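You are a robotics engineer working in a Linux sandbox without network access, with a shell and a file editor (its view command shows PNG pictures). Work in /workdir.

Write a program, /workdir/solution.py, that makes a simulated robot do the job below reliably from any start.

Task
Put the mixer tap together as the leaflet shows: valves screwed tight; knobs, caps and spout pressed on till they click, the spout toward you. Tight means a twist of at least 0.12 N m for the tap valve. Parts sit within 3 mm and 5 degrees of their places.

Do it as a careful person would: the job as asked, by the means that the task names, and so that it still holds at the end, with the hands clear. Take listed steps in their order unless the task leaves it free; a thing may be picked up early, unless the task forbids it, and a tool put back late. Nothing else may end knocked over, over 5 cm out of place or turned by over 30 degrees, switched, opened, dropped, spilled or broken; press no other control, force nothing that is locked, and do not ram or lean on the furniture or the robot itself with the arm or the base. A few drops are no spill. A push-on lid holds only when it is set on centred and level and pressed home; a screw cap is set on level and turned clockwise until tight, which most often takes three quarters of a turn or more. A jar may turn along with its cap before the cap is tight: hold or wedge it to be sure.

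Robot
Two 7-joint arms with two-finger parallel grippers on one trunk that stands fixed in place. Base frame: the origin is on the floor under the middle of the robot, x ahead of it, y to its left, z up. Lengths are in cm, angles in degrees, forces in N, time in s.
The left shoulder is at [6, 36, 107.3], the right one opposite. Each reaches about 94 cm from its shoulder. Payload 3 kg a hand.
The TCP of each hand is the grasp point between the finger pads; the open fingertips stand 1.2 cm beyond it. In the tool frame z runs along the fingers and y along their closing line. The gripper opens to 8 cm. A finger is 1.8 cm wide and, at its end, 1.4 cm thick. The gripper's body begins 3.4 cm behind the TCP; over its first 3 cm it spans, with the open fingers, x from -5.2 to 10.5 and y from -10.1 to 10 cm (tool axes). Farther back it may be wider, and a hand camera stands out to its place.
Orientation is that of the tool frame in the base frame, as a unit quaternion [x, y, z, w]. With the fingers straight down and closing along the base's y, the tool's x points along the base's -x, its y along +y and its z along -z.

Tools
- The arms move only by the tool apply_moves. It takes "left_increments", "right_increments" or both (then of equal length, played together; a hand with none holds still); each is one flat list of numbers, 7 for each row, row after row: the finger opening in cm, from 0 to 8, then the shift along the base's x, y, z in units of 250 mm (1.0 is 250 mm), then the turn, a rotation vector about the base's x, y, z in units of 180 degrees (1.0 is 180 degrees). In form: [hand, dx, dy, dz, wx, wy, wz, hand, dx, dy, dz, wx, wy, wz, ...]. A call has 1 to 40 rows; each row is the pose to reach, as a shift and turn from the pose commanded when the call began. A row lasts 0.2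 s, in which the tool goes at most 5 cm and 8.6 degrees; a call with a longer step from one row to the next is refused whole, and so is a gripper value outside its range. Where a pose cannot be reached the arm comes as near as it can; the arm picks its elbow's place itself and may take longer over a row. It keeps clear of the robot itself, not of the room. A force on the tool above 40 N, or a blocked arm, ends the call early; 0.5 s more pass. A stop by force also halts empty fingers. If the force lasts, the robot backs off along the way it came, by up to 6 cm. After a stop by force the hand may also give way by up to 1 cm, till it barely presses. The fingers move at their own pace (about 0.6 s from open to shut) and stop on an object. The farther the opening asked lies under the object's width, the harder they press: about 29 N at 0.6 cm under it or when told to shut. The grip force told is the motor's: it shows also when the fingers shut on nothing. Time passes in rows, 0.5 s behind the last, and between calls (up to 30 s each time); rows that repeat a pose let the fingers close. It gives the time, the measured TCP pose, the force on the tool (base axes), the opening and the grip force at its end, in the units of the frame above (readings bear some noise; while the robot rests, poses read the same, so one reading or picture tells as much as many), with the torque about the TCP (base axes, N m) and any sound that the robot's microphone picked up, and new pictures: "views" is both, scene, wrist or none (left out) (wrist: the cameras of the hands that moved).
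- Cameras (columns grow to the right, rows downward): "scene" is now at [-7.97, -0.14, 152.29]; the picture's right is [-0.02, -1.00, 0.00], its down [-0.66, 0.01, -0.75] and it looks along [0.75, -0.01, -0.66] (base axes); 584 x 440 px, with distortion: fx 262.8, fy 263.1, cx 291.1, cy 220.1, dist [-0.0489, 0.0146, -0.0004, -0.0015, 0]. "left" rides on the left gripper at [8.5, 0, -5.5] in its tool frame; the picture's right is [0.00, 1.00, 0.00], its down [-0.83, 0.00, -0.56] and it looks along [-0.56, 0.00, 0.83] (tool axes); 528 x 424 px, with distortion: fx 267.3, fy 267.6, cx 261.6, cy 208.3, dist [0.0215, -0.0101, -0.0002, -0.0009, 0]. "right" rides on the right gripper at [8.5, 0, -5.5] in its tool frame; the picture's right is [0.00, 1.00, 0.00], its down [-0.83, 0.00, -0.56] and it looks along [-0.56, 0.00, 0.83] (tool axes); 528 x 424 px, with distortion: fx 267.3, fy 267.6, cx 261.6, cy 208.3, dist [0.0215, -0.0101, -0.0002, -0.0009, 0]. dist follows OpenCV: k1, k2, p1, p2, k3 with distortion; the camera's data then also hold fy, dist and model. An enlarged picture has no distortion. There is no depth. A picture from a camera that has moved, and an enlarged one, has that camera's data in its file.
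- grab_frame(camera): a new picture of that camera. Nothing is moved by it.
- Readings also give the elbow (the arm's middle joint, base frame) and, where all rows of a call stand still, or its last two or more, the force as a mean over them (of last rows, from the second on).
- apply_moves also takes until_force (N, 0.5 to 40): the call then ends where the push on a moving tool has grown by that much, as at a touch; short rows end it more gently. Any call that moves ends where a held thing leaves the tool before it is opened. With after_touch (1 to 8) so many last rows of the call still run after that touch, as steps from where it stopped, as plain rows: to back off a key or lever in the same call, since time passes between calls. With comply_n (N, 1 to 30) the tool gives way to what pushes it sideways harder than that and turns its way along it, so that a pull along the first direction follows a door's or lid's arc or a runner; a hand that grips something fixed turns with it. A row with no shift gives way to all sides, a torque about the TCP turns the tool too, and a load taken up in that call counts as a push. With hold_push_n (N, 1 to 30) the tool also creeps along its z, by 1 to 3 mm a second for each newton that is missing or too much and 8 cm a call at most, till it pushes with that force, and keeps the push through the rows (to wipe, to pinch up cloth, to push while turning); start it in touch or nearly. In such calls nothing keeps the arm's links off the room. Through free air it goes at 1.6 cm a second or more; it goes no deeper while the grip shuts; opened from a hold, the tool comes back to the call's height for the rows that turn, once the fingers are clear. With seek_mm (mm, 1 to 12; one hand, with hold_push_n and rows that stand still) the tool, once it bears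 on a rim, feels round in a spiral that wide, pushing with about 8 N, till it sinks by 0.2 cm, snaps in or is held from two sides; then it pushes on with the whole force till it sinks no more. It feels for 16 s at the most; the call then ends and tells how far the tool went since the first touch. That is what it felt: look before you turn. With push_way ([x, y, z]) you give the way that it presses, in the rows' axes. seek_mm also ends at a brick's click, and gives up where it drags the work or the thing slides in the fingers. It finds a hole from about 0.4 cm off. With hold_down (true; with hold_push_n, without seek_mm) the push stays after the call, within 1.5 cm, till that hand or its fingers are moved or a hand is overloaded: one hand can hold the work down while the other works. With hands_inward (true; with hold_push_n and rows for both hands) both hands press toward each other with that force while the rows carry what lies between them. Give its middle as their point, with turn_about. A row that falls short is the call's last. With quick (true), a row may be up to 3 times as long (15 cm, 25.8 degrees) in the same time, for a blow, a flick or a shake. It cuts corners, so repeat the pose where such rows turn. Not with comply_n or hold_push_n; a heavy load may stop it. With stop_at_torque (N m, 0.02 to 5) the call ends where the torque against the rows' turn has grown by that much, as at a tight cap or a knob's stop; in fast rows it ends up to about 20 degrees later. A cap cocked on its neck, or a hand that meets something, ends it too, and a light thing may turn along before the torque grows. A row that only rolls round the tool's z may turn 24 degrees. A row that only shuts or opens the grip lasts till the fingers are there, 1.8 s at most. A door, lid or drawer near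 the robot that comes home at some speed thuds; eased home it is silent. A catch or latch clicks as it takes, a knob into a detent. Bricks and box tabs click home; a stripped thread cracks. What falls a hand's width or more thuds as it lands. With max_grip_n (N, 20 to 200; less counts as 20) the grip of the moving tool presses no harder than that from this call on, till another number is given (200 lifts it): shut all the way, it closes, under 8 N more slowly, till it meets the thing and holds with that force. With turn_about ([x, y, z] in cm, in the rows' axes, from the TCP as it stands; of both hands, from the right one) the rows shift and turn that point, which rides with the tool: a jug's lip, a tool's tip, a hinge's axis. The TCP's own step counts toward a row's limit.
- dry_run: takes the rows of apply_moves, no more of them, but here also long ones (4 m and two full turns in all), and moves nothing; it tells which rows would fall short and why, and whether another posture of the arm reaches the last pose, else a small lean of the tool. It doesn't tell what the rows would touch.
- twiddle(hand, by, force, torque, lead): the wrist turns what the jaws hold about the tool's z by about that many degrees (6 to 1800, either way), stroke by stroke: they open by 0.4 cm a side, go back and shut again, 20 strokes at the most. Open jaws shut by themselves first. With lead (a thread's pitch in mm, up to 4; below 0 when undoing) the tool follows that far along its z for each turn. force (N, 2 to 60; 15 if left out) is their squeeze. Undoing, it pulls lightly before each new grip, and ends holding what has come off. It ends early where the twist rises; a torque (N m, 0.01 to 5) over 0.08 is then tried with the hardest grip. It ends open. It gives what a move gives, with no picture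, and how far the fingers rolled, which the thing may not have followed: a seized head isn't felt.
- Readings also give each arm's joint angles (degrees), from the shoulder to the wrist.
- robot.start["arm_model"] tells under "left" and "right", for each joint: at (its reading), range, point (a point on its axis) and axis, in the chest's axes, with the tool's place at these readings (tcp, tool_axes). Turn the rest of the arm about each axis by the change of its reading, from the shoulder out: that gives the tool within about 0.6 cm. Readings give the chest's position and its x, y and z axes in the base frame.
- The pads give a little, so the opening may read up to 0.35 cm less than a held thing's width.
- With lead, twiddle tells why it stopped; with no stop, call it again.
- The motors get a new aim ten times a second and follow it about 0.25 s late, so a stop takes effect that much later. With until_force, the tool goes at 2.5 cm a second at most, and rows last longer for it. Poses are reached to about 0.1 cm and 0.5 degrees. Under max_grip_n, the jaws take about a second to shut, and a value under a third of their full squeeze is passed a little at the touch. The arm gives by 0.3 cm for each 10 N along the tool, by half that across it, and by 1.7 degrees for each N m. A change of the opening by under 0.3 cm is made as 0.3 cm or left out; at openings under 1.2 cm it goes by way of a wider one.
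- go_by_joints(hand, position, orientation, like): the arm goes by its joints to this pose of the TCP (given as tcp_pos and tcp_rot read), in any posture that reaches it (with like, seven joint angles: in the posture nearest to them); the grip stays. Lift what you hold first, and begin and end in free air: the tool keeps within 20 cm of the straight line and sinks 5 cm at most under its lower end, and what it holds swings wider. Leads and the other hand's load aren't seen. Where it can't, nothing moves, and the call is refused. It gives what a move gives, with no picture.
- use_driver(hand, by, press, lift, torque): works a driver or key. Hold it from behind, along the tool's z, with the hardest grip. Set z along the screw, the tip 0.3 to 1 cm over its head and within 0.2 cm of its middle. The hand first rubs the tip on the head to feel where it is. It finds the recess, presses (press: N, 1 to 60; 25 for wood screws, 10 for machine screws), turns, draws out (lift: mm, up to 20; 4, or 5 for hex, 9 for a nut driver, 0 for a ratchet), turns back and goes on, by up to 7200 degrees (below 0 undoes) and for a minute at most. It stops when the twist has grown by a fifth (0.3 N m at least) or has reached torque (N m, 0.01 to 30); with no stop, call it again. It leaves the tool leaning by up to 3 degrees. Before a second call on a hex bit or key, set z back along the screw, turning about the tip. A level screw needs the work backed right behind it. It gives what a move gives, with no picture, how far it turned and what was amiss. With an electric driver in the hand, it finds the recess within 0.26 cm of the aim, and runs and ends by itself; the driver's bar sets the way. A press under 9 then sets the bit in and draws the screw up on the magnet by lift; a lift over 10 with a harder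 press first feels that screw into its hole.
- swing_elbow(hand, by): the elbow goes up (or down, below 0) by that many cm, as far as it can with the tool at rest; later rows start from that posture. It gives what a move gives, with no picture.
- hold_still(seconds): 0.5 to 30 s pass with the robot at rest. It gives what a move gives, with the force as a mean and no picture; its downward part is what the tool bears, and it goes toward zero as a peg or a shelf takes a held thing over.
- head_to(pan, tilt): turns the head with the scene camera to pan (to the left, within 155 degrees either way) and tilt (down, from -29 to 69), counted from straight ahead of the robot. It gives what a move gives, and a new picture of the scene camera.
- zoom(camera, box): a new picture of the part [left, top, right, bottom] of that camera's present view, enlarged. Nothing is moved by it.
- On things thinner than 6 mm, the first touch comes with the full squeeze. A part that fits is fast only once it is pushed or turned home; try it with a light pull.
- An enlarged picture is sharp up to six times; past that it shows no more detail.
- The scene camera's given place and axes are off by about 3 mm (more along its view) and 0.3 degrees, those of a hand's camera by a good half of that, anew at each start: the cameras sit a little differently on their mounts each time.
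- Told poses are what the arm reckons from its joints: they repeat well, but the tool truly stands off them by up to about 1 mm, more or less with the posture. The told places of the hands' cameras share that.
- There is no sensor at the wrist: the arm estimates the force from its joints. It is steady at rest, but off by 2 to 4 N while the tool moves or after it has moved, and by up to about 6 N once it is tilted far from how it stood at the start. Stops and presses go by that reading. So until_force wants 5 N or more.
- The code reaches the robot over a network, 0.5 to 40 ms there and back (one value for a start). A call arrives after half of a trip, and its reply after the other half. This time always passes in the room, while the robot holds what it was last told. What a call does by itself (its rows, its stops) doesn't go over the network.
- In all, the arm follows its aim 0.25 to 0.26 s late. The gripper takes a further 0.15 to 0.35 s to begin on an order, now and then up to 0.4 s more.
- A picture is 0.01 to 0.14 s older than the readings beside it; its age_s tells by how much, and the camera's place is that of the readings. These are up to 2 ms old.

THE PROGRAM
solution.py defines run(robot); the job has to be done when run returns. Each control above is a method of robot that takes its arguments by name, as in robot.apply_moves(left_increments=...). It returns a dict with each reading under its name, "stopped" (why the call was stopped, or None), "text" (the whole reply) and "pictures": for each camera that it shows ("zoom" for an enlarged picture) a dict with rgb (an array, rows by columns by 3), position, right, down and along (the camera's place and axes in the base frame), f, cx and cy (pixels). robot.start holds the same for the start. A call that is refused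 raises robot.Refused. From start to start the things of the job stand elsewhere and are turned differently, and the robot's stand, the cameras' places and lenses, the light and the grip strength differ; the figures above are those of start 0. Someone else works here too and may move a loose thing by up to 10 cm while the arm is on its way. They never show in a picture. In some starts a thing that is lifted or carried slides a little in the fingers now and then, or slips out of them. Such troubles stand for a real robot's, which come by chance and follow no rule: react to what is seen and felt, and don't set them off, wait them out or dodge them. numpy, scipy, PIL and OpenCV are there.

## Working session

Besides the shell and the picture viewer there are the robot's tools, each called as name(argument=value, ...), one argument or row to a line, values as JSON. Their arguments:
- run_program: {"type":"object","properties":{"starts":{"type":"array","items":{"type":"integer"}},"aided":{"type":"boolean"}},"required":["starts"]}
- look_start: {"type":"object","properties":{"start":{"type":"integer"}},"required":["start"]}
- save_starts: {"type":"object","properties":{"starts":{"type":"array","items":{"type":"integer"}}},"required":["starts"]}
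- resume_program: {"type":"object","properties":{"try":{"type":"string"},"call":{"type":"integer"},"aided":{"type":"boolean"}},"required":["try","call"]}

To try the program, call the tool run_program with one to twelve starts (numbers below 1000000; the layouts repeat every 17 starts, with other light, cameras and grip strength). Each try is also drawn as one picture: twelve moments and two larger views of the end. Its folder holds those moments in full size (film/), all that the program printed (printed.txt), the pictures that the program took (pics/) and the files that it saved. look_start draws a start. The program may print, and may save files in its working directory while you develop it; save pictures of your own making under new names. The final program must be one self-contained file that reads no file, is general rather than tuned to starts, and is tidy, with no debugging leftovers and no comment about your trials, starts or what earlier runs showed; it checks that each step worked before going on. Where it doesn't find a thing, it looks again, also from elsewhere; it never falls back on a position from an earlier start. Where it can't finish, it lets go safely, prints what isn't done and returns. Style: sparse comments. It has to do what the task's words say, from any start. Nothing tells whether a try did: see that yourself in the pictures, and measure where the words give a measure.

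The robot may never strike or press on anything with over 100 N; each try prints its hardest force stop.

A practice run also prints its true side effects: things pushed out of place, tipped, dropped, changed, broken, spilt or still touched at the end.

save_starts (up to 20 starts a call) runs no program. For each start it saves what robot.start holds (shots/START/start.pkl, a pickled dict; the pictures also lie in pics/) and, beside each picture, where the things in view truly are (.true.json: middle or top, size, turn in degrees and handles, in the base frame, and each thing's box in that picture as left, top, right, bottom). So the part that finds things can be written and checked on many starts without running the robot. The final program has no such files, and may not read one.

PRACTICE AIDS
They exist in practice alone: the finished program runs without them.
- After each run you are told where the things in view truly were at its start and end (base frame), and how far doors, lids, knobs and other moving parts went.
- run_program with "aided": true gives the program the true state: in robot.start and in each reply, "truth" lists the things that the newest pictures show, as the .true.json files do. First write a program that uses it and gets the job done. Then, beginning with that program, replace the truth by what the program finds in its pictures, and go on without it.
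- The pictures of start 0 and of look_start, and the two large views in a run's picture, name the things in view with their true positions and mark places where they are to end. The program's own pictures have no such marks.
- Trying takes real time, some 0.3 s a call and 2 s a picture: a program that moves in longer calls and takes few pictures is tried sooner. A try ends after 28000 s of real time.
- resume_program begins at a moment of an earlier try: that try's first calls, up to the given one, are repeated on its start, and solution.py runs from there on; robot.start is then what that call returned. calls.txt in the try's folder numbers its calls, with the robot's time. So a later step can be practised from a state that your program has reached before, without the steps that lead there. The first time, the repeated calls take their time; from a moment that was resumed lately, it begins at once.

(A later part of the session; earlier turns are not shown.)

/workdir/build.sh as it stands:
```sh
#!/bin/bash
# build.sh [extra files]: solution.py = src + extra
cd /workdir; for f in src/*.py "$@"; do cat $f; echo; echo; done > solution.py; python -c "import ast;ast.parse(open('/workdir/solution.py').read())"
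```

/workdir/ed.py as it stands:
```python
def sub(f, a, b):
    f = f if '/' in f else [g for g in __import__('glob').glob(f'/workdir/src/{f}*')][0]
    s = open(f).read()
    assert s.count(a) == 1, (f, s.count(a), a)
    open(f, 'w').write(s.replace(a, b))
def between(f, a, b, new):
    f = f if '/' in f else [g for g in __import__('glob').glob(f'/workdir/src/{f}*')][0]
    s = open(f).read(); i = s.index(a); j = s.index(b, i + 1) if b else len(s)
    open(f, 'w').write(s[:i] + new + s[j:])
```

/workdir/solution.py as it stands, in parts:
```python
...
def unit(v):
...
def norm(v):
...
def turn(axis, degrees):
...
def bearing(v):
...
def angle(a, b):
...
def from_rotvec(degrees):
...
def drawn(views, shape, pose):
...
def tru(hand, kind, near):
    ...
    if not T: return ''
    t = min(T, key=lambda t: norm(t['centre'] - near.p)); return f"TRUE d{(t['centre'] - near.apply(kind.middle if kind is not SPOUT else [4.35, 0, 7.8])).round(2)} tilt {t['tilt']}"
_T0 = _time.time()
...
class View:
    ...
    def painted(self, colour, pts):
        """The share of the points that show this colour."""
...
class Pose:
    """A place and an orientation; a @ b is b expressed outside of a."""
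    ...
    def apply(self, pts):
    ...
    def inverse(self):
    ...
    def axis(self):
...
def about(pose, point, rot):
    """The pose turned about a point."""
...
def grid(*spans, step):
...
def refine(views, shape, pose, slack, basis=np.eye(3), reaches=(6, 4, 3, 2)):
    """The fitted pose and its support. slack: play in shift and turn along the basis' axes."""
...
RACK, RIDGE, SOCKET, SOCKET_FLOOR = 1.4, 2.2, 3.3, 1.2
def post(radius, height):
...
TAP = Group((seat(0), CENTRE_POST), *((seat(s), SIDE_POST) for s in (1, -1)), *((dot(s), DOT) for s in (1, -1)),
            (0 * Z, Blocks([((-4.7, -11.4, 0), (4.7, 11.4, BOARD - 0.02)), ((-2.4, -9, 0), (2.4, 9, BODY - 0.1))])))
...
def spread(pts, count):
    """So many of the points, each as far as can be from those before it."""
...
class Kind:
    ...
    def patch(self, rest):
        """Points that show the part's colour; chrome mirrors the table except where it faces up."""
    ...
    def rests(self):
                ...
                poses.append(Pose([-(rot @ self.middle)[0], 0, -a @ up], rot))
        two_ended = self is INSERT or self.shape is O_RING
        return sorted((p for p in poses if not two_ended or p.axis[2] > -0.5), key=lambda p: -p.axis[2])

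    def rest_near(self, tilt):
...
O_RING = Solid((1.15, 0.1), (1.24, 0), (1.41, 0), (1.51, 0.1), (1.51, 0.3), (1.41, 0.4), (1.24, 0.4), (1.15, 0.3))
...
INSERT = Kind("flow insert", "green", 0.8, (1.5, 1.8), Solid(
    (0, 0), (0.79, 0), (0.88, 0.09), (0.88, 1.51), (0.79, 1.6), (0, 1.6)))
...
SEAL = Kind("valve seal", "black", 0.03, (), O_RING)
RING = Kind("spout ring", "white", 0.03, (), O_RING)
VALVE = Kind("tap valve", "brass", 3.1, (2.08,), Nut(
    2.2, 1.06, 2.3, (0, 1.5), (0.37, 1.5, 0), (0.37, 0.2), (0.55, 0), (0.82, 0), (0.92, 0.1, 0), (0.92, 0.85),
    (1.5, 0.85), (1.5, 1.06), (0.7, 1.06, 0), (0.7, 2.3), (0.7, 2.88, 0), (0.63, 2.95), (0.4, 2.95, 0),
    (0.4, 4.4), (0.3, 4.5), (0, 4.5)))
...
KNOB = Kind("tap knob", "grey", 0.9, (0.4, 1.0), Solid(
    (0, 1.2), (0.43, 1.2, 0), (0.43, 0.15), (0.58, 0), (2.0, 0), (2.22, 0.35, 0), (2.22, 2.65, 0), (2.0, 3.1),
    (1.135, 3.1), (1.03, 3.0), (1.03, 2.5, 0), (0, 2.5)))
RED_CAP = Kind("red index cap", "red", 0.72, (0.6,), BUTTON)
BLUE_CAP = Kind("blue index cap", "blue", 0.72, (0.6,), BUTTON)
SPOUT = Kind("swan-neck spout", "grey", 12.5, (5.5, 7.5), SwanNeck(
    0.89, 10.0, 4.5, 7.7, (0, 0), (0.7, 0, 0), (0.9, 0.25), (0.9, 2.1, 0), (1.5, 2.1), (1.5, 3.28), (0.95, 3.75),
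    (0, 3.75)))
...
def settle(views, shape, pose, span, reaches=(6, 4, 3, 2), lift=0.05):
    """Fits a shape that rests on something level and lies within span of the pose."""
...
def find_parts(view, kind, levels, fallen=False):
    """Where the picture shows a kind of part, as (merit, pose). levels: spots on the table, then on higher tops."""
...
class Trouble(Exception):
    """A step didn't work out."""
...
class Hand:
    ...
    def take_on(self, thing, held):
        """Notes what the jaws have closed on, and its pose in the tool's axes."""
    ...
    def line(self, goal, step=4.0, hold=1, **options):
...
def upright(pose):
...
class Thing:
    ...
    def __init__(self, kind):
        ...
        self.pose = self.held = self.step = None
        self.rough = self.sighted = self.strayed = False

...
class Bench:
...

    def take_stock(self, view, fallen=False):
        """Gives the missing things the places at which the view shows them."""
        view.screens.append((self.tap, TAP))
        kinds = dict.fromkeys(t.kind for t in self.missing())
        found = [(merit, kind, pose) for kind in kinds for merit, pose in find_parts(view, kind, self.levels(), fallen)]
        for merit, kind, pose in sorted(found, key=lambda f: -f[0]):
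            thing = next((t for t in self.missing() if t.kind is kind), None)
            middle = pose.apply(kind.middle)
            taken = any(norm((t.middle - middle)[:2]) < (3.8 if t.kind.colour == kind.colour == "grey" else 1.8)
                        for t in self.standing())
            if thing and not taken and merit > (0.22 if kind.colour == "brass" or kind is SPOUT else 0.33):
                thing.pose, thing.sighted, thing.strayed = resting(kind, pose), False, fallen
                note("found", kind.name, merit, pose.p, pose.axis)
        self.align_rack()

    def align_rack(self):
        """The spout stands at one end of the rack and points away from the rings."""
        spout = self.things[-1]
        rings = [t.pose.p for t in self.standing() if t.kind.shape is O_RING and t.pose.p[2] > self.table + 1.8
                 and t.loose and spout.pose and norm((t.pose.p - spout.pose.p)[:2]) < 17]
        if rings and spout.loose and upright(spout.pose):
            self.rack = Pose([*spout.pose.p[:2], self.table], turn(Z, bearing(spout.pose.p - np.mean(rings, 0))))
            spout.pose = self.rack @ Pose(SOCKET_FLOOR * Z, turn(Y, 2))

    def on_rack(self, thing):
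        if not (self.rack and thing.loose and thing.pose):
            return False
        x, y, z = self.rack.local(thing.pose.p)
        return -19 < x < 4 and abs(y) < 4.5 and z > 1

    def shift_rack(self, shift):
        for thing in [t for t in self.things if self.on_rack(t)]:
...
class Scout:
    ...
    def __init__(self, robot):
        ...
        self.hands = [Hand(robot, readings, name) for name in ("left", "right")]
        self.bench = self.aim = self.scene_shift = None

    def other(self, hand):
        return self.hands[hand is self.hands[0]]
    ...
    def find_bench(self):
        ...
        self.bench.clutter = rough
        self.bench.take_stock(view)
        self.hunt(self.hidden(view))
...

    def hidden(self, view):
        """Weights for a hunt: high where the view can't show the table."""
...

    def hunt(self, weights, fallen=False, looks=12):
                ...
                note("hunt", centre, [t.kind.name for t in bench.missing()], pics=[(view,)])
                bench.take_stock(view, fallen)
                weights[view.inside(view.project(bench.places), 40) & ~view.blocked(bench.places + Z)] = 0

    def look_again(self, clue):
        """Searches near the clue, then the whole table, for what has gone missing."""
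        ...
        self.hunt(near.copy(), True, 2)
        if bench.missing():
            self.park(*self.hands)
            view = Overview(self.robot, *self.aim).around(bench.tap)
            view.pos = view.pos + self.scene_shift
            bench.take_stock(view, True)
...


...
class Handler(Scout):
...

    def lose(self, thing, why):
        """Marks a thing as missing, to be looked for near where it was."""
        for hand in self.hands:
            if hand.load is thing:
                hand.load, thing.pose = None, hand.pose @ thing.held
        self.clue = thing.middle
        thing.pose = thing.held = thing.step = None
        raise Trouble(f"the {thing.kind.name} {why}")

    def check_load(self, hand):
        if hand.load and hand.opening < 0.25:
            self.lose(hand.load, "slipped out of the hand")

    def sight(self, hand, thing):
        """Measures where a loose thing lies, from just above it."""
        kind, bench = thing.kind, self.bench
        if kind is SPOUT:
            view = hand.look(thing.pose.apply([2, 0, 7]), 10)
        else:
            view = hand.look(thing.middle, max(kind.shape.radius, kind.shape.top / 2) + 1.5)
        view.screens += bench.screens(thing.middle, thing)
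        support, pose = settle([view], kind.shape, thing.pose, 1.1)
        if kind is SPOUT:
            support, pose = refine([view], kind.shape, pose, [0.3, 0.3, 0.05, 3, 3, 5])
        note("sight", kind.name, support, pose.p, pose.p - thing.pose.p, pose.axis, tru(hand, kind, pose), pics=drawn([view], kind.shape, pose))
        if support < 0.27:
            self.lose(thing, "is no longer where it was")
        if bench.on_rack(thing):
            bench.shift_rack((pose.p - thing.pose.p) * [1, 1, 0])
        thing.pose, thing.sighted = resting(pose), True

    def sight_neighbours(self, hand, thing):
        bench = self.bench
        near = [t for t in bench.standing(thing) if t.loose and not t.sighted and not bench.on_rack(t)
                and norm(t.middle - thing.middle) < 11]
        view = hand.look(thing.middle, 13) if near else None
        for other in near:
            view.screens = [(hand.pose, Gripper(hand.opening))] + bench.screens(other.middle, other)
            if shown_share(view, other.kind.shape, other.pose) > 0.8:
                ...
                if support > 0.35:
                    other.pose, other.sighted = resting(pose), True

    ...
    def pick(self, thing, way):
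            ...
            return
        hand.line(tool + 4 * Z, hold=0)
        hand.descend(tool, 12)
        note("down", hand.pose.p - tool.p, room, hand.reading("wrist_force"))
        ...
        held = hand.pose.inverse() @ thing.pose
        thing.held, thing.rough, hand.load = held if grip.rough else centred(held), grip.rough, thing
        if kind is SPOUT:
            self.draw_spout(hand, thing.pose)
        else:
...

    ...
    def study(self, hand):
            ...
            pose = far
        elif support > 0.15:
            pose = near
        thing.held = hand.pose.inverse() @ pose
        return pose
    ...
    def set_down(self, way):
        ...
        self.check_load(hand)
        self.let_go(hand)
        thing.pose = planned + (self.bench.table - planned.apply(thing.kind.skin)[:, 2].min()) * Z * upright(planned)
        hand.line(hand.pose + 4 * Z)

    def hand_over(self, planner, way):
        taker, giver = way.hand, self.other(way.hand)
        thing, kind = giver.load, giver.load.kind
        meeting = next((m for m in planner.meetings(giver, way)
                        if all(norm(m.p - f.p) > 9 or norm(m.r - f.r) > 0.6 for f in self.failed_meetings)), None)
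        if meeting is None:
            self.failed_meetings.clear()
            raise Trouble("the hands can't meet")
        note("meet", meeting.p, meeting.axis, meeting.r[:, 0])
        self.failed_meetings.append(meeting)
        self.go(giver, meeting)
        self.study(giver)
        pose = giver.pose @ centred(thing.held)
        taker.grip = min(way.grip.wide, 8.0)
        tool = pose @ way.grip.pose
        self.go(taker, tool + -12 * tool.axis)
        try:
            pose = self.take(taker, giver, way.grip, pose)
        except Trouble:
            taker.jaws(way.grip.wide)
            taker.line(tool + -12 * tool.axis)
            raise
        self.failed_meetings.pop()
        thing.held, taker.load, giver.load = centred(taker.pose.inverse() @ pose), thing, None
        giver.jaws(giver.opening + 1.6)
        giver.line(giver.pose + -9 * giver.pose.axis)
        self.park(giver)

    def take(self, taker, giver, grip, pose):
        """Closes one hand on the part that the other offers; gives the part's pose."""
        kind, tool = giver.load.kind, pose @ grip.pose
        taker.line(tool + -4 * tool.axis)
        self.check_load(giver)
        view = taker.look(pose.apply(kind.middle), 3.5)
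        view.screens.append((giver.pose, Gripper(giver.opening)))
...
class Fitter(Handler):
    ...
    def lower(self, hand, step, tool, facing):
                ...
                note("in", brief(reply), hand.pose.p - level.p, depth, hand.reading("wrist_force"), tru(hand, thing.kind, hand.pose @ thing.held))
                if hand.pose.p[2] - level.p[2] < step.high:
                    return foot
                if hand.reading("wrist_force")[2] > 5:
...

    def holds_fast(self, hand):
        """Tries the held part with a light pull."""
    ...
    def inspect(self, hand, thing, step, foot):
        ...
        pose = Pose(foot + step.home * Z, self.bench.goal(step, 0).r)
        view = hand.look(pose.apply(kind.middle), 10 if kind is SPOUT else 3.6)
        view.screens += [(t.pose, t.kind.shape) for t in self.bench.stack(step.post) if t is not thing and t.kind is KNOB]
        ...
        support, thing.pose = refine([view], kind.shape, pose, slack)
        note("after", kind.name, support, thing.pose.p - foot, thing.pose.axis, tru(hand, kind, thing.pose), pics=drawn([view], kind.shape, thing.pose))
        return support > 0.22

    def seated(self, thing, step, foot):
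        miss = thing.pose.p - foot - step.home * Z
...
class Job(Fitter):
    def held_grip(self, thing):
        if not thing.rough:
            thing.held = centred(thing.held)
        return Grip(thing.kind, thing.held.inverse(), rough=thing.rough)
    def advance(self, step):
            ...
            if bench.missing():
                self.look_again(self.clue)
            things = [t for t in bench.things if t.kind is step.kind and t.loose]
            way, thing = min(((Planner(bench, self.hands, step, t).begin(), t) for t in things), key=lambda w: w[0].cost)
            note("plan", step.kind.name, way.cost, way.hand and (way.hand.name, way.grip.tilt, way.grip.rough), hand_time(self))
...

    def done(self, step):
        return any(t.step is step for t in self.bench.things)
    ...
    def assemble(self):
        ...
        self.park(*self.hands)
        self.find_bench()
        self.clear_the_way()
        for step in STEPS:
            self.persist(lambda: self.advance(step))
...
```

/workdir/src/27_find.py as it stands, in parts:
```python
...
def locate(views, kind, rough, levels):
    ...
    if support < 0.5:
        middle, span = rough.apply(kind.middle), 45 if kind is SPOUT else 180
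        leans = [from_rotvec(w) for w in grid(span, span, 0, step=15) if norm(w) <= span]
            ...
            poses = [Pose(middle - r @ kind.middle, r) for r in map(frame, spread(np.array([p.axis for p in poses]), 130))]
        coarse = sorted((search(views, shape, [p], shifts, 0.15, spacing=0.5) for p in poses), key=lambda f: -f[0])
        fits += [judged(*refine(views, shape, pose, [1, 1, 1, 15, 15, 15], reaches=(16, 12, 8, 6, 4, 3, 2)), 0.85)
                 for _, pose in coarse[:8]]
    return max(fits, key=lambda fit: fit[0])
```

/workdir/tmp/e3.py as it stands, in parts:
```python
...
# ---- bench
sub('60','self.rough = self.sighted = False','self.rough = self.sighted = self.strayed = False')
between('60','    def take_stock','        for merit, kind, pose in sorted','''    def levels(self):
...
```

View /workdir/tmp/a.png

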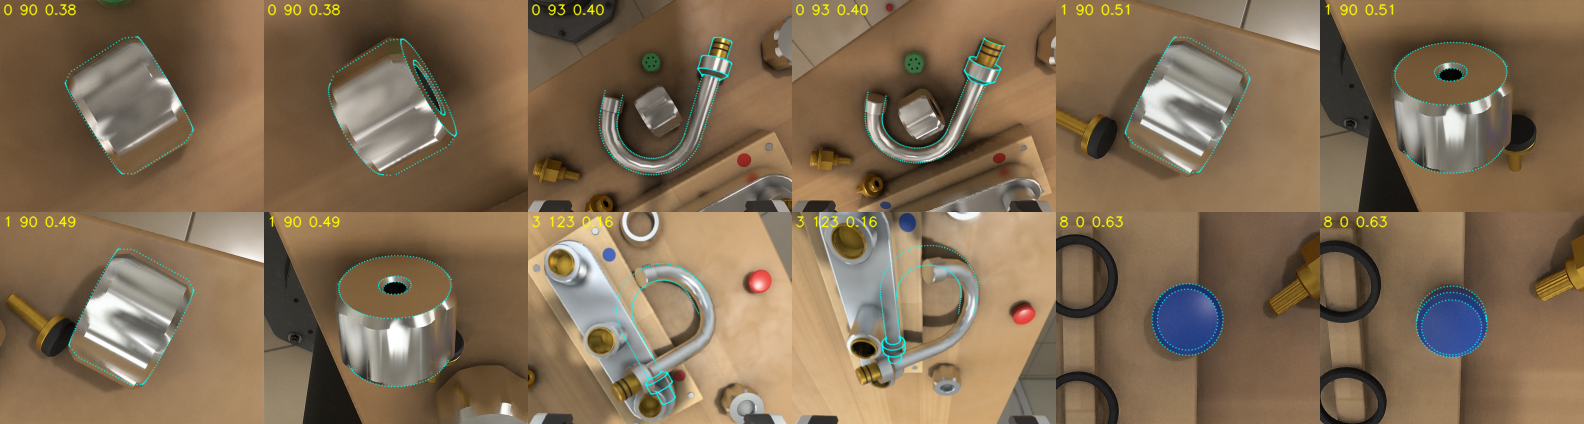

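```bash
cd /workdir && cat > tmp/e5.py <<'EOF'
import sys; sys.path.insert(0,'/workdir')
from ed import *
between('27','        middle, span = rough.apply','        coarse = sorted','''        middle, shifts = rough.apply(kind.middle), grid(1.2, 1.2, 0.8, step=0.2) + 0.5 * Z
        if kind is SPOUT:
            poses, shifts = [about(rough, middle, from_rotvec(w)) for w in grid(36, 36, 0, step=12)], 2 * shifts
        else:
            axes = spread(unit(grid(3.5, 3.5, 3.5, step=1)), 130)
            poses = [Pose(middle - rot @ kind.middle, rot) for rot in map(frame, axes)]
''')
sub('27','''    return max(fits, key=lambda fit: fit[0])
''','''    support, pose = max(fits, key=lambda fit: fit[0])
    if kind.two_ended and pose.axis[2] < -0.5:
        pose = pose @ Pose(shape.top * Z, turn(Y, 180))
    return support, pose
''')
sub('25','''        two_ended = self is INSERT or self.shape is O_RING
        return sorted((p for p in poses if not two_ended or p.axis[2] > -0.5), key=lambda p: -p.axis[2])
''','''        return sorted((p for p in poses if not self.two_ended or p.axis[2] > -0.5), key=lambda p: -p.axis[2])

    @property
    def two_ended(self):
        return self is INSERT or self.shape is O_RING
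''')
# ---- bench
sub('60','self.rough = self.sighted = self.strayed = False','self.rough = self.sighted = False')
between('60','    def take_stock','    def on_rack','''    def sightings(self, view, fallen):
        """Places at which the view may show missing things, as (merit, kind, pose), the best first."""
        view.screens.append((self.tap, TAP))
        kinds = dict.fromkeys(t.kind for t in self.missing())
        found = [(merit, kind, pose) for kind in kinds for merit, pose in find_parts(view, kind, self.levels(), fallen)]
        return sorted(found, key=lambda f: -f[0])

    def claimant(self, kind, pose):
        """The missing thing that a part at this pose would be, unless another is known to be there."""
        for thing in self.standing():
            apart = 3.4 if thing.kind.colour == kind.colour == "grey" and SPOUT not in (kind, thing.kind) else 1.4
            if norm(thing.middle - pose.apply(kind.middle)) < apart:
                return None
        return next((t for t in self.missing() if t.kind is kind), None)

    def align_rack(self):
        """The spout stands at one end of the rack and points away from the rings."""
        spout = self.things[-1]
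        if spout.loose and spout.pose and upright(spout.pose) and spout.pose.p[2] < self.table + 2:
            rings = [t.pose.p for t in self.standing() if t.kind.shape is O_RING and t.loose
                     and t.pose.p[2] > self.table + 1.8 and norm((t.pose.p - spout.pose.p)[:2]) < 17]
            way = spout.pose.p - np.mean(rings, 0) if rings else spout.pose.r[:, 0]
            self.rack = Pose([*spout.pose.p[:2], self.table], turn(Z, bearing(way)))
            spout.pose = self.rack @ Pose(SOCKET_FLOOR * Z, turn(Y, 2))

''')
sub('60','''        return -19 < x < 4 and abs(y) < 4.5 and z > 1
''','''        return -19 < x < 4 and abs(y) < 2 and z > 1 and upright(thing.pose) and thing.kind in (SEAL, RING, SPOUT)
''')
# ---- scout
sub('75','self.bench.take_stock(view)','self.take_stock(view)')
sub('75','                bench.take_stock(view, fallen)\n','                self.take_stock(view, fallen)\n')
sub('75','self.bench = self.aim = self.scene_shift = None\n','self.bench = self.aim = self.scene_shift = None\n        self.examined = []\n')
sub('75','    def hidden(self, view):','''    def take_stock(self, view, fallen=False):
        """Gives the missing things the places at which the view shows them."""
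        bench, tries = self.bench, 0
        for merit, kind, pose in bench.sightings(view, fallen):
            least, middle = 0.22 if kind.colour == "brass" or kind is SPOUT else 0.33, pose.apply(kind.middle)
            if fallen:
                known = any(k is kind and norm(p - middle) < 1.5 for k, p in self.examined)
                if known or merit < 0.18 or tries > 2 or not bench.claimant(kind, pose):
                    continue
                self.examined.append((kind, middle))
                note("maybe", kind.name, merit, middle, pose.axis)
                tries, least, (merit, pose) = tries + 1, 0.28, self.examine(kind, pose)
            thing = bench.claimant(kind, pose)
            if thing and merit > least:
                thing.pose, thing.sighted = resting(kind, pose), False
                note("found", kind.name, merit, pose.p, pose.axis)
        bench.align_rack()

    def examine(self, kind, pose):
        """The support and pose of a part near the given pose, from views all round it."""
        middle, views = pose.apply(kind.middle), []
        for way in (0, 120, 240):
            hand = self.lookout(middle, 30, ways=way + np.array([-40, 0, 40]))
            if hand:
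                views.append(hand.look(middle, kind.size + 2.5))
                views[-1].screens += self.bench.screens(middle)
        support, pose = locate(views, kind, pose, self.bench.levels()) if views else (0.0, pose)
        note("fallen", kind.name, support, pose.apply(kind.middle), angle(pose.axis, Z), views and tru(self.hands[0], kind, pose), pics=drawn(views, kind.shape, pose))
        return support, pose

    def hidden(self, view):''')
between('75','    def look_again(self','','''    def look_near(self, clue):
        self.examined.clear()
        self.hunt(self.nearness(clue), True, 2)

    def nearness(self, clue):
        return np.exp(-(np.linalg.norm((self.bench.places - clue)[:, :2], axis=1) / 8) ** 2)

    def look_everywhere(self, clue):
        self.park(*self.hands)
        view = Overview(self.robot, *self.aim).around(self.bench.tap)
        view.pos = view.pos + self.scene_shift
        self.take_stock(view, True)
        self.hunt(self.hidden(view) + self.nearness(clue), True)
''')
# ---- handler
between('80','    def lose(self','    def sight_neighbours','''    def lose(self, thing, why):
        """Marks a thing as missing, to be looked for near where it was."""
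        for hand in self.hands:
            if hand.load is thing:
                hand.load, thing.pose = None, hand.pose @ thing.held
                hand.jaws(hand.opening + 1.2)
        self.clue = thing.middle
        thing.pose = thing.held = thing.step = None
        raise Trouble(f"the {thing.kind.name} {why}")

    def check_load(self, hand):
        if hand.load and (hand.dropped or hand.opening < hand.least_opening):
            self.lose(hand.load, "slipped out of the hand")

    def go(self, hand, goal):
        try:
            super().go(hand, goal)
        finally:
            self.check_load(hand)

    def sight(self, hand, thing):
        """Measures where a loose thing lies, from just above it."""
        kind, bench = thing.kind, self.bench
        view = hand.look(thing.middle, kind.size + 1.2)
        view.screens += bench.screens(thing.middle, thing)
        support, pose = settle([view], kind.shape, thing.pose, 1.1)
        if kind is SPOUT:
            support, pose = refine([view], kind.shape, pose, [0.3, 0.3, 0.05, 3, 3, 5])
        note("sight", kind.name, support, pose.p, pose.p - thing.pose.p, pose.axis, tru(hand, kind, pose), pics=drawn([view], kind.shape, pose))
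        if support < (0.27 if upright(pose) else 0.2):
            for other in [t for t in bench.things if t is not thing and bench.on_rack(t) and bench.on_rack(thing)]:
                other.pose = None
            self.lose(thing, "is no longer where it was")
        if bench.on_rack(thing):
            bench.shift_rack((pose.p - thing.pose.p) * [1, 1, 0])
        thing.pose, thing.sighted = resting(kind, pose), True

''')
sub('80','other.pose, other.sighted = resting(pose), True','other.pose, other.sighted = resting(other.kind, pose), True')
sub('80','''        hand.line(tool + 4 * Z, hold=0)
''','''        if kind.shape is O_RING and not self.bench.on_rack(thing):
            tool += -0.1 * Z
        hand.line(tool + 4 * Z, hold=0)
''')
sub('80','''        thing.held, thing.rough, hand.load = held if grip.rough else centred(held), grip.rough, thing
        if kind is SPOUT:
''','''        thing.rough = grip.rough
        hand.take_on(thing, held if grip.rough else centred(kind, held))
        if kind is SPOUT and upright(thing.pose):
''')
sub('80','''        if kind is SPOUT:
            view = hand.look(pose.apply(3.5 * Z), 5)
        else:
            view = hand.look(pose.apply(kind.middle), max(shape.radius, shape.top / 2) + 1)
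''','''        if kind is SPOUT and abs(thing.held.r[1, 1]) > 0.95:
            view = hand.look(pose.apply(3.5 * Z), 5)
        else:
            view = hand.look(pose.apply(kind.middle), kind.size + 0.8)
''')
sub('80','''        elif support > 0.15:
            pose = near
''','''        elif support > 0.15 and (not kind.soft or norm(near.p - pose.p) > 0.3):
            pose = near
''')
sub('80','pose = giver.pose @ centred(thing.held)','pose = giver.pose @ centred(kind, thing.held)')
sub('80','''        thing.held, taker.load, giver.load = centred(taker.pose.inverse() @ pose), thing, None
''','''        taker.take_on(thing, centred(kind, taker.pose.inverse() @ pose))
        giver.load, thing.pose = None, Pose(thing.pose.p)
''')
sub('80','view = taker.look(pose.apply(kind.middle), 3.5)','view = taker.look(pose.apply(kind.middle), kind.size + 1.1)')
# ---- fitter
sub('85','''                if hand.pose.p[2] - level.p[2] < step.high:
''','''                if hand.pose.p[2] - level.p[2] < step.high + 0.4 * thing.kind.soft:
''')
between('85','        self.let_go(hand)\n        thing.step, tool = step','    def holds_fast','''        self.let_go(hand)
        self.secure(hand, thing, step, foot)

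    def secure(self, hand, thing, step, foot):
        """Makes a part on its post fast, and checks that it sits right."""
        kind, thing.step = thing.kind, step
        for _ in range(3):
            fast = True
            if kind is VALVE:
                fast = self.screw(hand, foot)
            elif kind in CAPS:
                fast = hand.clicked or self.push_home(hand, foot + (step.home + kind.shape.top) * Z)
            hand.line(hand.pose + 7 * Z, step=2.5)
            if not (self.inspect(hand, thing, step, foot) or self.inspect_from_above(hand, thing, step, foot)):
                self.lose(thing, "isn't on its post")
            note("seated", True, self.seated(thing, step, foot), fast)
            if fast and self.seated(thing, step, foot):
                return
            if kind.shape is O_RING:
                hand = self.nudge(thing, step, foot)
            elif kind not in CAPS:
                break
        if kind is VALVE and fast:
            self.unscrew(hand, thing, foot)
        if not (kind in (KNOB, SPOUT, *CAPS) and fast):
            thing.step = None
            raise Trouble(f"the {kind.name} doesn't sit right")

    def look_on_post(self, thing, step):
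        """A part that slipped over its post may have landed on it."""
        foot = self.bench.post(step.post).p
        hand = self.lookout(foot + step.home * Z, 24)
        if not (hand and self.inspect(hand, thing, step, foot)):
            thing.pose = None
        elif thing.kind not in (VALVE, KNOB, SPOUT, *CAPS):
            self.secure(hand, thing, step, foot)

''')
sub('85','''    def seated(self''','''    def inspect_from_above(self, hand, thing, step, foot):
        return self.lookout(foot + step.home * Z, 24, [hand]) and self.inspect(hand, thing, step, foot)

    def seated(self''')
sub('85','''        view = hand.look(pose.apply(kind.middle), 10 if kind is SPOUT else 3.6)''','''        view = hand.look(pose.apply(kind.middle), max(kind.size + 0.6, 3.6))''')
sub('85','''        return support > 0.22

''','''        return support > 0.22 and (kind.colour in ("grey", "white", "brass") or tint > 0.3)

''')
sub('85','''        note("after", kind.name, support,''','''        tint = view.painted(kind.colour, thing.pose.apply(kind.patch(thing.pose)))
        note("after", kind.name, support, tint,''')
sub('25','KIT = [','CAPS = RED_CAP, BLUE_CAP\nKIT = [')
# ---- job
sub('90','thing.held = centred(thing.held)','thing.held = centred(thing.kind, thing.held)')
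sub('90','''            if bench.missing():
                self.look_again(self.clue)
            things =''','''            if bench.missing():
                self.look_again(step)
                return self.done(step)
            things =''')
sub('90','''    def done(self, step):''','''    def look_again(self, step=None):
        """Searches near where a thing was last, on the step's post, and then everywhere."""
        bench = self.bench
        self.look_near(self.clue)
        for thing in bench.missing()[:1]:
            if step and thing.kind is step.kind and norm((self.clue - bench.post(step.post).p)[:2]) < 7:
                self.look_on_post(thing, step)
        if bench.missing():
            self.look_everywhere(self.clue)
        if bench.missing():
            raise Trouble(f"the {bench.missing()[0].kind.name} can't be found")

    def done(self, step):''')
sub('90','''            self.look_again(self.clue)
            return True
''','''            self.look_again()
            return True
''')
sub('90','''        self.find_bench()
''','''        self.find_bench()
        self.clue = self.bench.tap.p
''')
sub('05',"near.apply(kind.middle if kind is not SPOUT else [4.35, 0, 7.8])","near.apply(kind.middle if kind is not SPOUT else [4.35, 0, 7.8])")
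EOF
python tmp/e5.py; ./build.sh; python -m pyflakes solution.py 2>/dev/null | head; cat > t19.py <<'EOF'
from t18 import *
n=int(sys.argv[1]); b,hs=world(n)
spot=b.free_spots(None,3)[1]
for s in STEPS:
    t=next(t for t in b.things if t.kind is s.kind and t.loose)
    if s.post>=0 and s.kind.shape is not O_RING:
      for rest in s.kind.rests:
        if upright(rest) and s.kind is not VALVE: continue
        out=[]
        for a in (10,100,200,290) if abs(rest.axis[2])<.9 else (0,):
            t0=time.time(); t.pose=resting(s.kind,Pose(spot,turn(Z,a))@rest)
            p=Planner(b,hs,s,t); w=p.begin(); txt=f'{w.cost:.0f}'
            if w.hand:
                o=p.onward(w.hand,w.grip); txt+=f'{w.hand.name[0]}{w.grip.tilt:.0f}'+{'fit':'','hand over':'H','set down':'R',None:'?'}[o.action]
                if o.action=='hand over':
                    t.held=w.grip.pose.inverse(); w.hand.load=t; m=p.meetings(w.hand,o); w.hand.load=None; t.held=None; txt+=f'{len(m)} t{o.grip.tilt:.0f} gap{hand_gap(w.grip,o.grip):.2f}'
            out.append(txt+f' {time.time()-t0:.0f}s')
        print(s.kind.name,round(angle(rest.axis,Z)),' | '.join(out),flush=True)
    t.step=s; t.pose=b.goal(s,s.home)
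EOF
python t19.py 0
```

```text
flow insert 90 4l80 1s | 3l80 1s | 3l80 1s | 15l80 1s
spout collar 90 inf 71s | inf 66s | inf 82s | inf 83s
spout collar 180 23l180H60 t6 gap3.50 5s
washer jumper 104 15l99H60 t20 gap2.75 4s | 15l90H60 t20 gap2.53 5s | 15l99H60 t20 gap2.13 5s | 15l90H60 t20 gap2.53 6s
tap valve 0 0l0 0s
tap valve 51 inf 12s | inf 12s | 37l90R 19s | 26l90R 10s
tap valve 108 24l90R 10s | 23l90R 9s | 24l90R 8s | 24l90R 7s
tap valve 180 20l180R 1s
valve shroud 92 15l90H60 t20 gap2.48 5s | 15l90H60 t20 gap2.48 5s | 16l90H60 t20 gap2.48 5s | 15l90H60 t20 gap2.48 5s
valve shroud 180 15l180H60 t20 gap3.71 4s
Still running in the background as job /tmp/bash_jobs.1000/61fe07a0a021 (pid 5995).
```

```bash
cd /workdir && kill -- -$(cat /tmp/bash_jobs.1000/61fe07a0a021/pid); tail -n 5 /tmp/bash_jobs.1000/61fe07a0a021/stdout; cat > tmp/g1.py <<'EOF'
import sys; sys.path.insert(0,'/workdir')
from dev import *
import time
def best(kind,A,seconds):
    r=[]
    for B in seconds:
        for a in (0,90,180,270):
            sp=Grip(kind,Pose(0*Z,turn(Z,a))@B.pose); r.append((round(hand_gap(A,sp),2),round(B.tilt),a))
    return max(r)
for kind in (KNOB,COLLAR,RED_CAP,SPOUT):
  for rest in kind.rests:
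    if abs(rest.axis[2])>.9: continue
    pose=resting(kind,rest); print(kind.name,round(angle(rest.axis,Z)))
    for g in side_grips(kind,pose)[::1]:
        print('  ',g.pose.p.round(1),round(g.tilt),round(g.width,2),round(g.cost,1),best(kind,g,top_grips(kind)[::2]) if kind is not SPOUT else max((round(hand_gap(g,B),2),round(B.tilt)) for B in top_grips(kind)[:14]))
EOF
timeout 500 python tmp/g1.py
```

```text
tap valve 51 inf 12s | inf 12s | 37l90R 19s | 26l90R 10s
tap valve 108 24l90R 10s | 23l90R 9s | 24l90R 8s | 24l90R 7s
tap valve 180 20l180R 1s
valve shroud 92 15l90H60 t20 gap2.48 5s | 15l90H60 t20 gap2.48 5s | 16l90H60 t20 gap2.48 5s | 15l90H60 t20 gap2.48 5s
valve shroud 180 15l180H60 t20 gap3.71 4s
tap knob 90
   [0.5 0.  0.4] 90 4.44 0.0 (0.0, 34, 270)
   [0.5 0.  0.5] 99 4.44 0.6 (0.0, 34, 270)
   [0.5 0.  0.6] 108 4.44 1.2 (0.0, 34, 270)
   [0.4 0.  0.7] 120 4.44 2.0 (0.0, 34, 270)
   [0.4 0.  0.8] 132 4.44 2.8 (0.0, 34, 270)
   [0.5 0.  0.4] 90 4.44 0.0 (0.0, 34, 270)
   [0.5 0.  0.5] 99 4.44 0.6 (0.0, 34, 270)
   [0.5 0.  0.6] 108 4.44 1.2 (0.0, 34, 270)
   [0.4 0.  0.7] 120 4.44 2.0 (0.19, 0, 270)
   [0.4 0.  0.8] 132 4.44 2.8 (0.86, 0, 270)
   [0.5 0.  1. ] 90 4.44 0.0 (0.0, 34, 270)
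   [0.5 0.  1.1] 99 4.44 0.6 (0.0, 34, 270)
   [0.5 0.  1.2] 108 4.44 1.2 (0.0, 34, 270)
   [0.4 0.  1.3] 120 4.44 2.0 (0.0, 34, 270)
   [0.4 0.  1.4] 132 4.44 2.8 (0.0, 34, 270)
   [0.5 0.  1. ] 90 4.44 0.0 (0.0, 34, 270)
   [0.5 0.  1.1] 99 4.44 0.6 (0.0, 34, 270)
   [0.5 0.  1.2] 108 4.44 1.2 (0.0, 34, 270)
   [0.4 0.  1.3] 120 4.44 2.0 (0.0, 34, 270)
   [0.4 0.  1.4] 132 4.44 2.8 (0.27, 0, 270)
spout collar 90
   [0.5 0.  0.2] 90 4.6 0.0 (0.0, 34, 270)
   [0.5 0.  0.3] 99 4.6 0.6 (0.0, 34, 270)
   [0.5 0.  0.4] 108 4.6 1.2 (0.0, 34, 270)
   [0.4 0.  0.5] 120 4.6 2.0 (0.0, 34, 270)
   [0.4 0.  0.6] 132 4.6 2.8 (0.0, 34, 270)
   [0.5 0.  0.2] 90 4.6 0.0 (0.0, 34, 270)
   [0.5 0.  0.3] 99 4.6 0.6 (0.0, 34, 270)
   [0.5 0.  0.4] 108 4.6 1.2 (0.0, 34, 270)
   [0.4 0.  0.5] 120 4.6 2.0 (0.0, 34, 270)
   [0.4 0.  0.6] 132 4.6 2.8 (0.38, 0, 270)
red index cap 59
   [0.6 0.  0.6] 90 2.6 0.3 (0.0, 34, 270)
   [0.5 0.  0.7] 99 2.6 0.8 (0.0, 34, 270)
   [0.6 0.  0.6] 90 2.6 0.3 (0.0, 34, 270)
   [0.5 0.  0.7] 99 2.6 0.8 (0.25, 34, 270)
red index cap 90
   [0.5 0.  0.6] 90 2.6 0.0 (0.0, 34, 270)
   [0.5 0.  0.7] 99 2.6 0.6 (0.0, 34, 270)
   [0.5 0.  0.8] 108 2.6 1.2 (0.0, 34, 270)
   [0.4 0.  0.9] 120 2.6 2.0 (0.0, 34, 270)
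   [0.4 0.  1. ] 132 2.6 2.8 (0.0, 34, 270)
   [0.5 0.  0.6] 90 2.6 0.0 (0.0, 34, 270)
   [0.5 0.  0.7] 99 2.6 0.6 (0.21, 34, 270)
   [0.5 0.  0.8] 108 2.6 1.2 (0.63, 6, 270)
   [0.4 0.  0.9] 120 2.6 2.0 (0.77, 0, 270)
   [0.4 0.  1. ] 132 2.6 2.8 (0.96, 6, 270)
swan-neck spout 93
   [-0.   0.5  5.5] 90 1.93 0.0 (0.08, 0)
   [-0.   0.5  5.6] 99 1.93 0.6 (0.78, 0)
   [-0.   0.5  5.7] 108 1.93 1.2 (1.68, 0)
   [-0.   0.4  5.8] 120 1.93 2.0 (3.2, 0)
   [-0.   0.4  5.9] 132 1.93 2.8 (5.03, 0)
   [-0.   0.5  5.5] 90 1.93 0.0 (1.61, 0)
   [-0.   0.5  5.6] 99 1.93 0.6 (2.56, 0)
   [-0.   0.5  5.7] 108 1.93 1.2 (3.48, 0)
   [-0.   0.4  5.8] 120 1.93 2.0 (4.65, 0)
   [-0.   0.4  5.9] 132 1.93 2.8 (5.72, 0)
   [-0.   0.5  7.5] 90 19.93 0.0 (0.0, 80)
   [-0.   0.5  7.6] 99 19.93 0.6 (0.0, 80)
   [-0.   0.5  7.7] 108 19.93 1.2 (0.0, 80)
   [-0.   0.4  7.8] 120 19.93 2.0 (1.2, 0)
   [-0.   0.4  7.9] 132 19.93 2.8 (3.03, 0)
   [-0.   0.5  7.5] 90 19.93 0.0 (1.01, 0)
   [-0.   0.5  7.6] 99 19.93 0.6 (1.97, 0)
   [-0.   0.5  7.7] 108 19.93 1.2 (2.68, 0)
   [-0.   0.4  7.8] 120 19.93 2.0 (3.53, 0)
   [-0.   0.4  7.9] 132 19.93 2.8 (4.34, 0)
swan-neck spout 93
   [-0.  -0.5  5.5] 90 1.93 0.0 (0.08, 0)
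   [-0.  -0.5  5.6] 99 1.93 0.6 (0.78, 0)
   [-0.  -0.5  5.7] 108 1.93 1.2 (1.68, 0)
   [-0.  -0.4  5.8] 120 1.93 2.0 (3.2, 0)
   [-0.  -0.4  5.9] 132 1.93 2.8 (5.03, 0)
   [-0.  -0.5  5.5] 90 1.93 0.0 (1.61, 0)
   [-0.  -0.5  5.6] 99 1.93 0.6 (2.56, 0)
   [-0.  -0.5  5.7] 108 1.93 1.2 (3.48, 0)
   [-0.  -0.4  5.8] 120 1.93 2.0 (4.65, 0)
   [-0.  -0.4  5.9] 132 1.93 2.8 (5.72, 0)
   [-0.  -0.5  7.5] 90 19.93 0.0 (0.0, 80)
   [-0.  -0.5  7.6] 99 19.93 0.6 (0.0, 80)
   [-0.  -0.5  7.7] 108 19.93 1.2 (0.0, 80)
   [-0.  -0.4  7.8] 120 19.93 2.0 (1.2, 0)
   [-0.  -0.4  7.9] 132 19.93 2.8 (3.03, 0)
   [-0.  -0.5  7.5] 90 19.93 0.0 (1.01, 0)
   [-0.  -0.5  7.6] 99 19.93 0.6 (1.97, 0)
   [-0.  -0.5  7.7] 108 19.93 1.2 (2.68, 0)
   [-0.  -0.4  7.8] 120 19.93 2.0 (3.53, 0)
   [-0.  -0.4  7.9] 132 19.93 2.8 (4.34, 0)
```

```bash
cd /workdir && ls && wc -l src/*.py && cat build.sh
```

```text
__pycache__
an.py
build.sh
dev.py
ed.py
geo.py
lib0.py
mont.py
notes.txt
ov.py
ov.txt
pics
runs
sh.py
shots
solution.py
src
start0
sv
t1.py
t10.py
t11.py
t12.py
t13.py
t14.py
t15.py
t16.py
t17.py
t18.py
t19.py
t2.py
t3.py
t4.py
t5.py
t6.py
t7.py
t8.py
t9.py
taps.pkl
tmp
x1.py
x2.py
x3.py
x4.py
x5.py
x6.py
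x7.py
    48 src/00_head.py
    26 src/05_dev.py
   154 src/10_view.py
   215 src/20_solid.py
    45 src/22_fit.py
   117 src/25_parts.py
   136 src/27_find.py
   107 src/30_arm.py
   124 src/35_room.py
   260 src/40_hand.py
   115 src/50_grips.py
   150 src/60_bench.py
   191 src/70_plan.py
   173 src/75_scout.py
   215 src/80_job.py
   178 src/85_fitter.py
   165 src/90_job.py
  2419 total
#!/bin/bash
# build.sh [extra files]: solution.py = src + extra
cd /workdir; for f in src/*.py "$@"; do cat $f; echo; echo; done > solution.py; python -c "import ast;ast.parse(open('/workdir/solution.py').read())"
```

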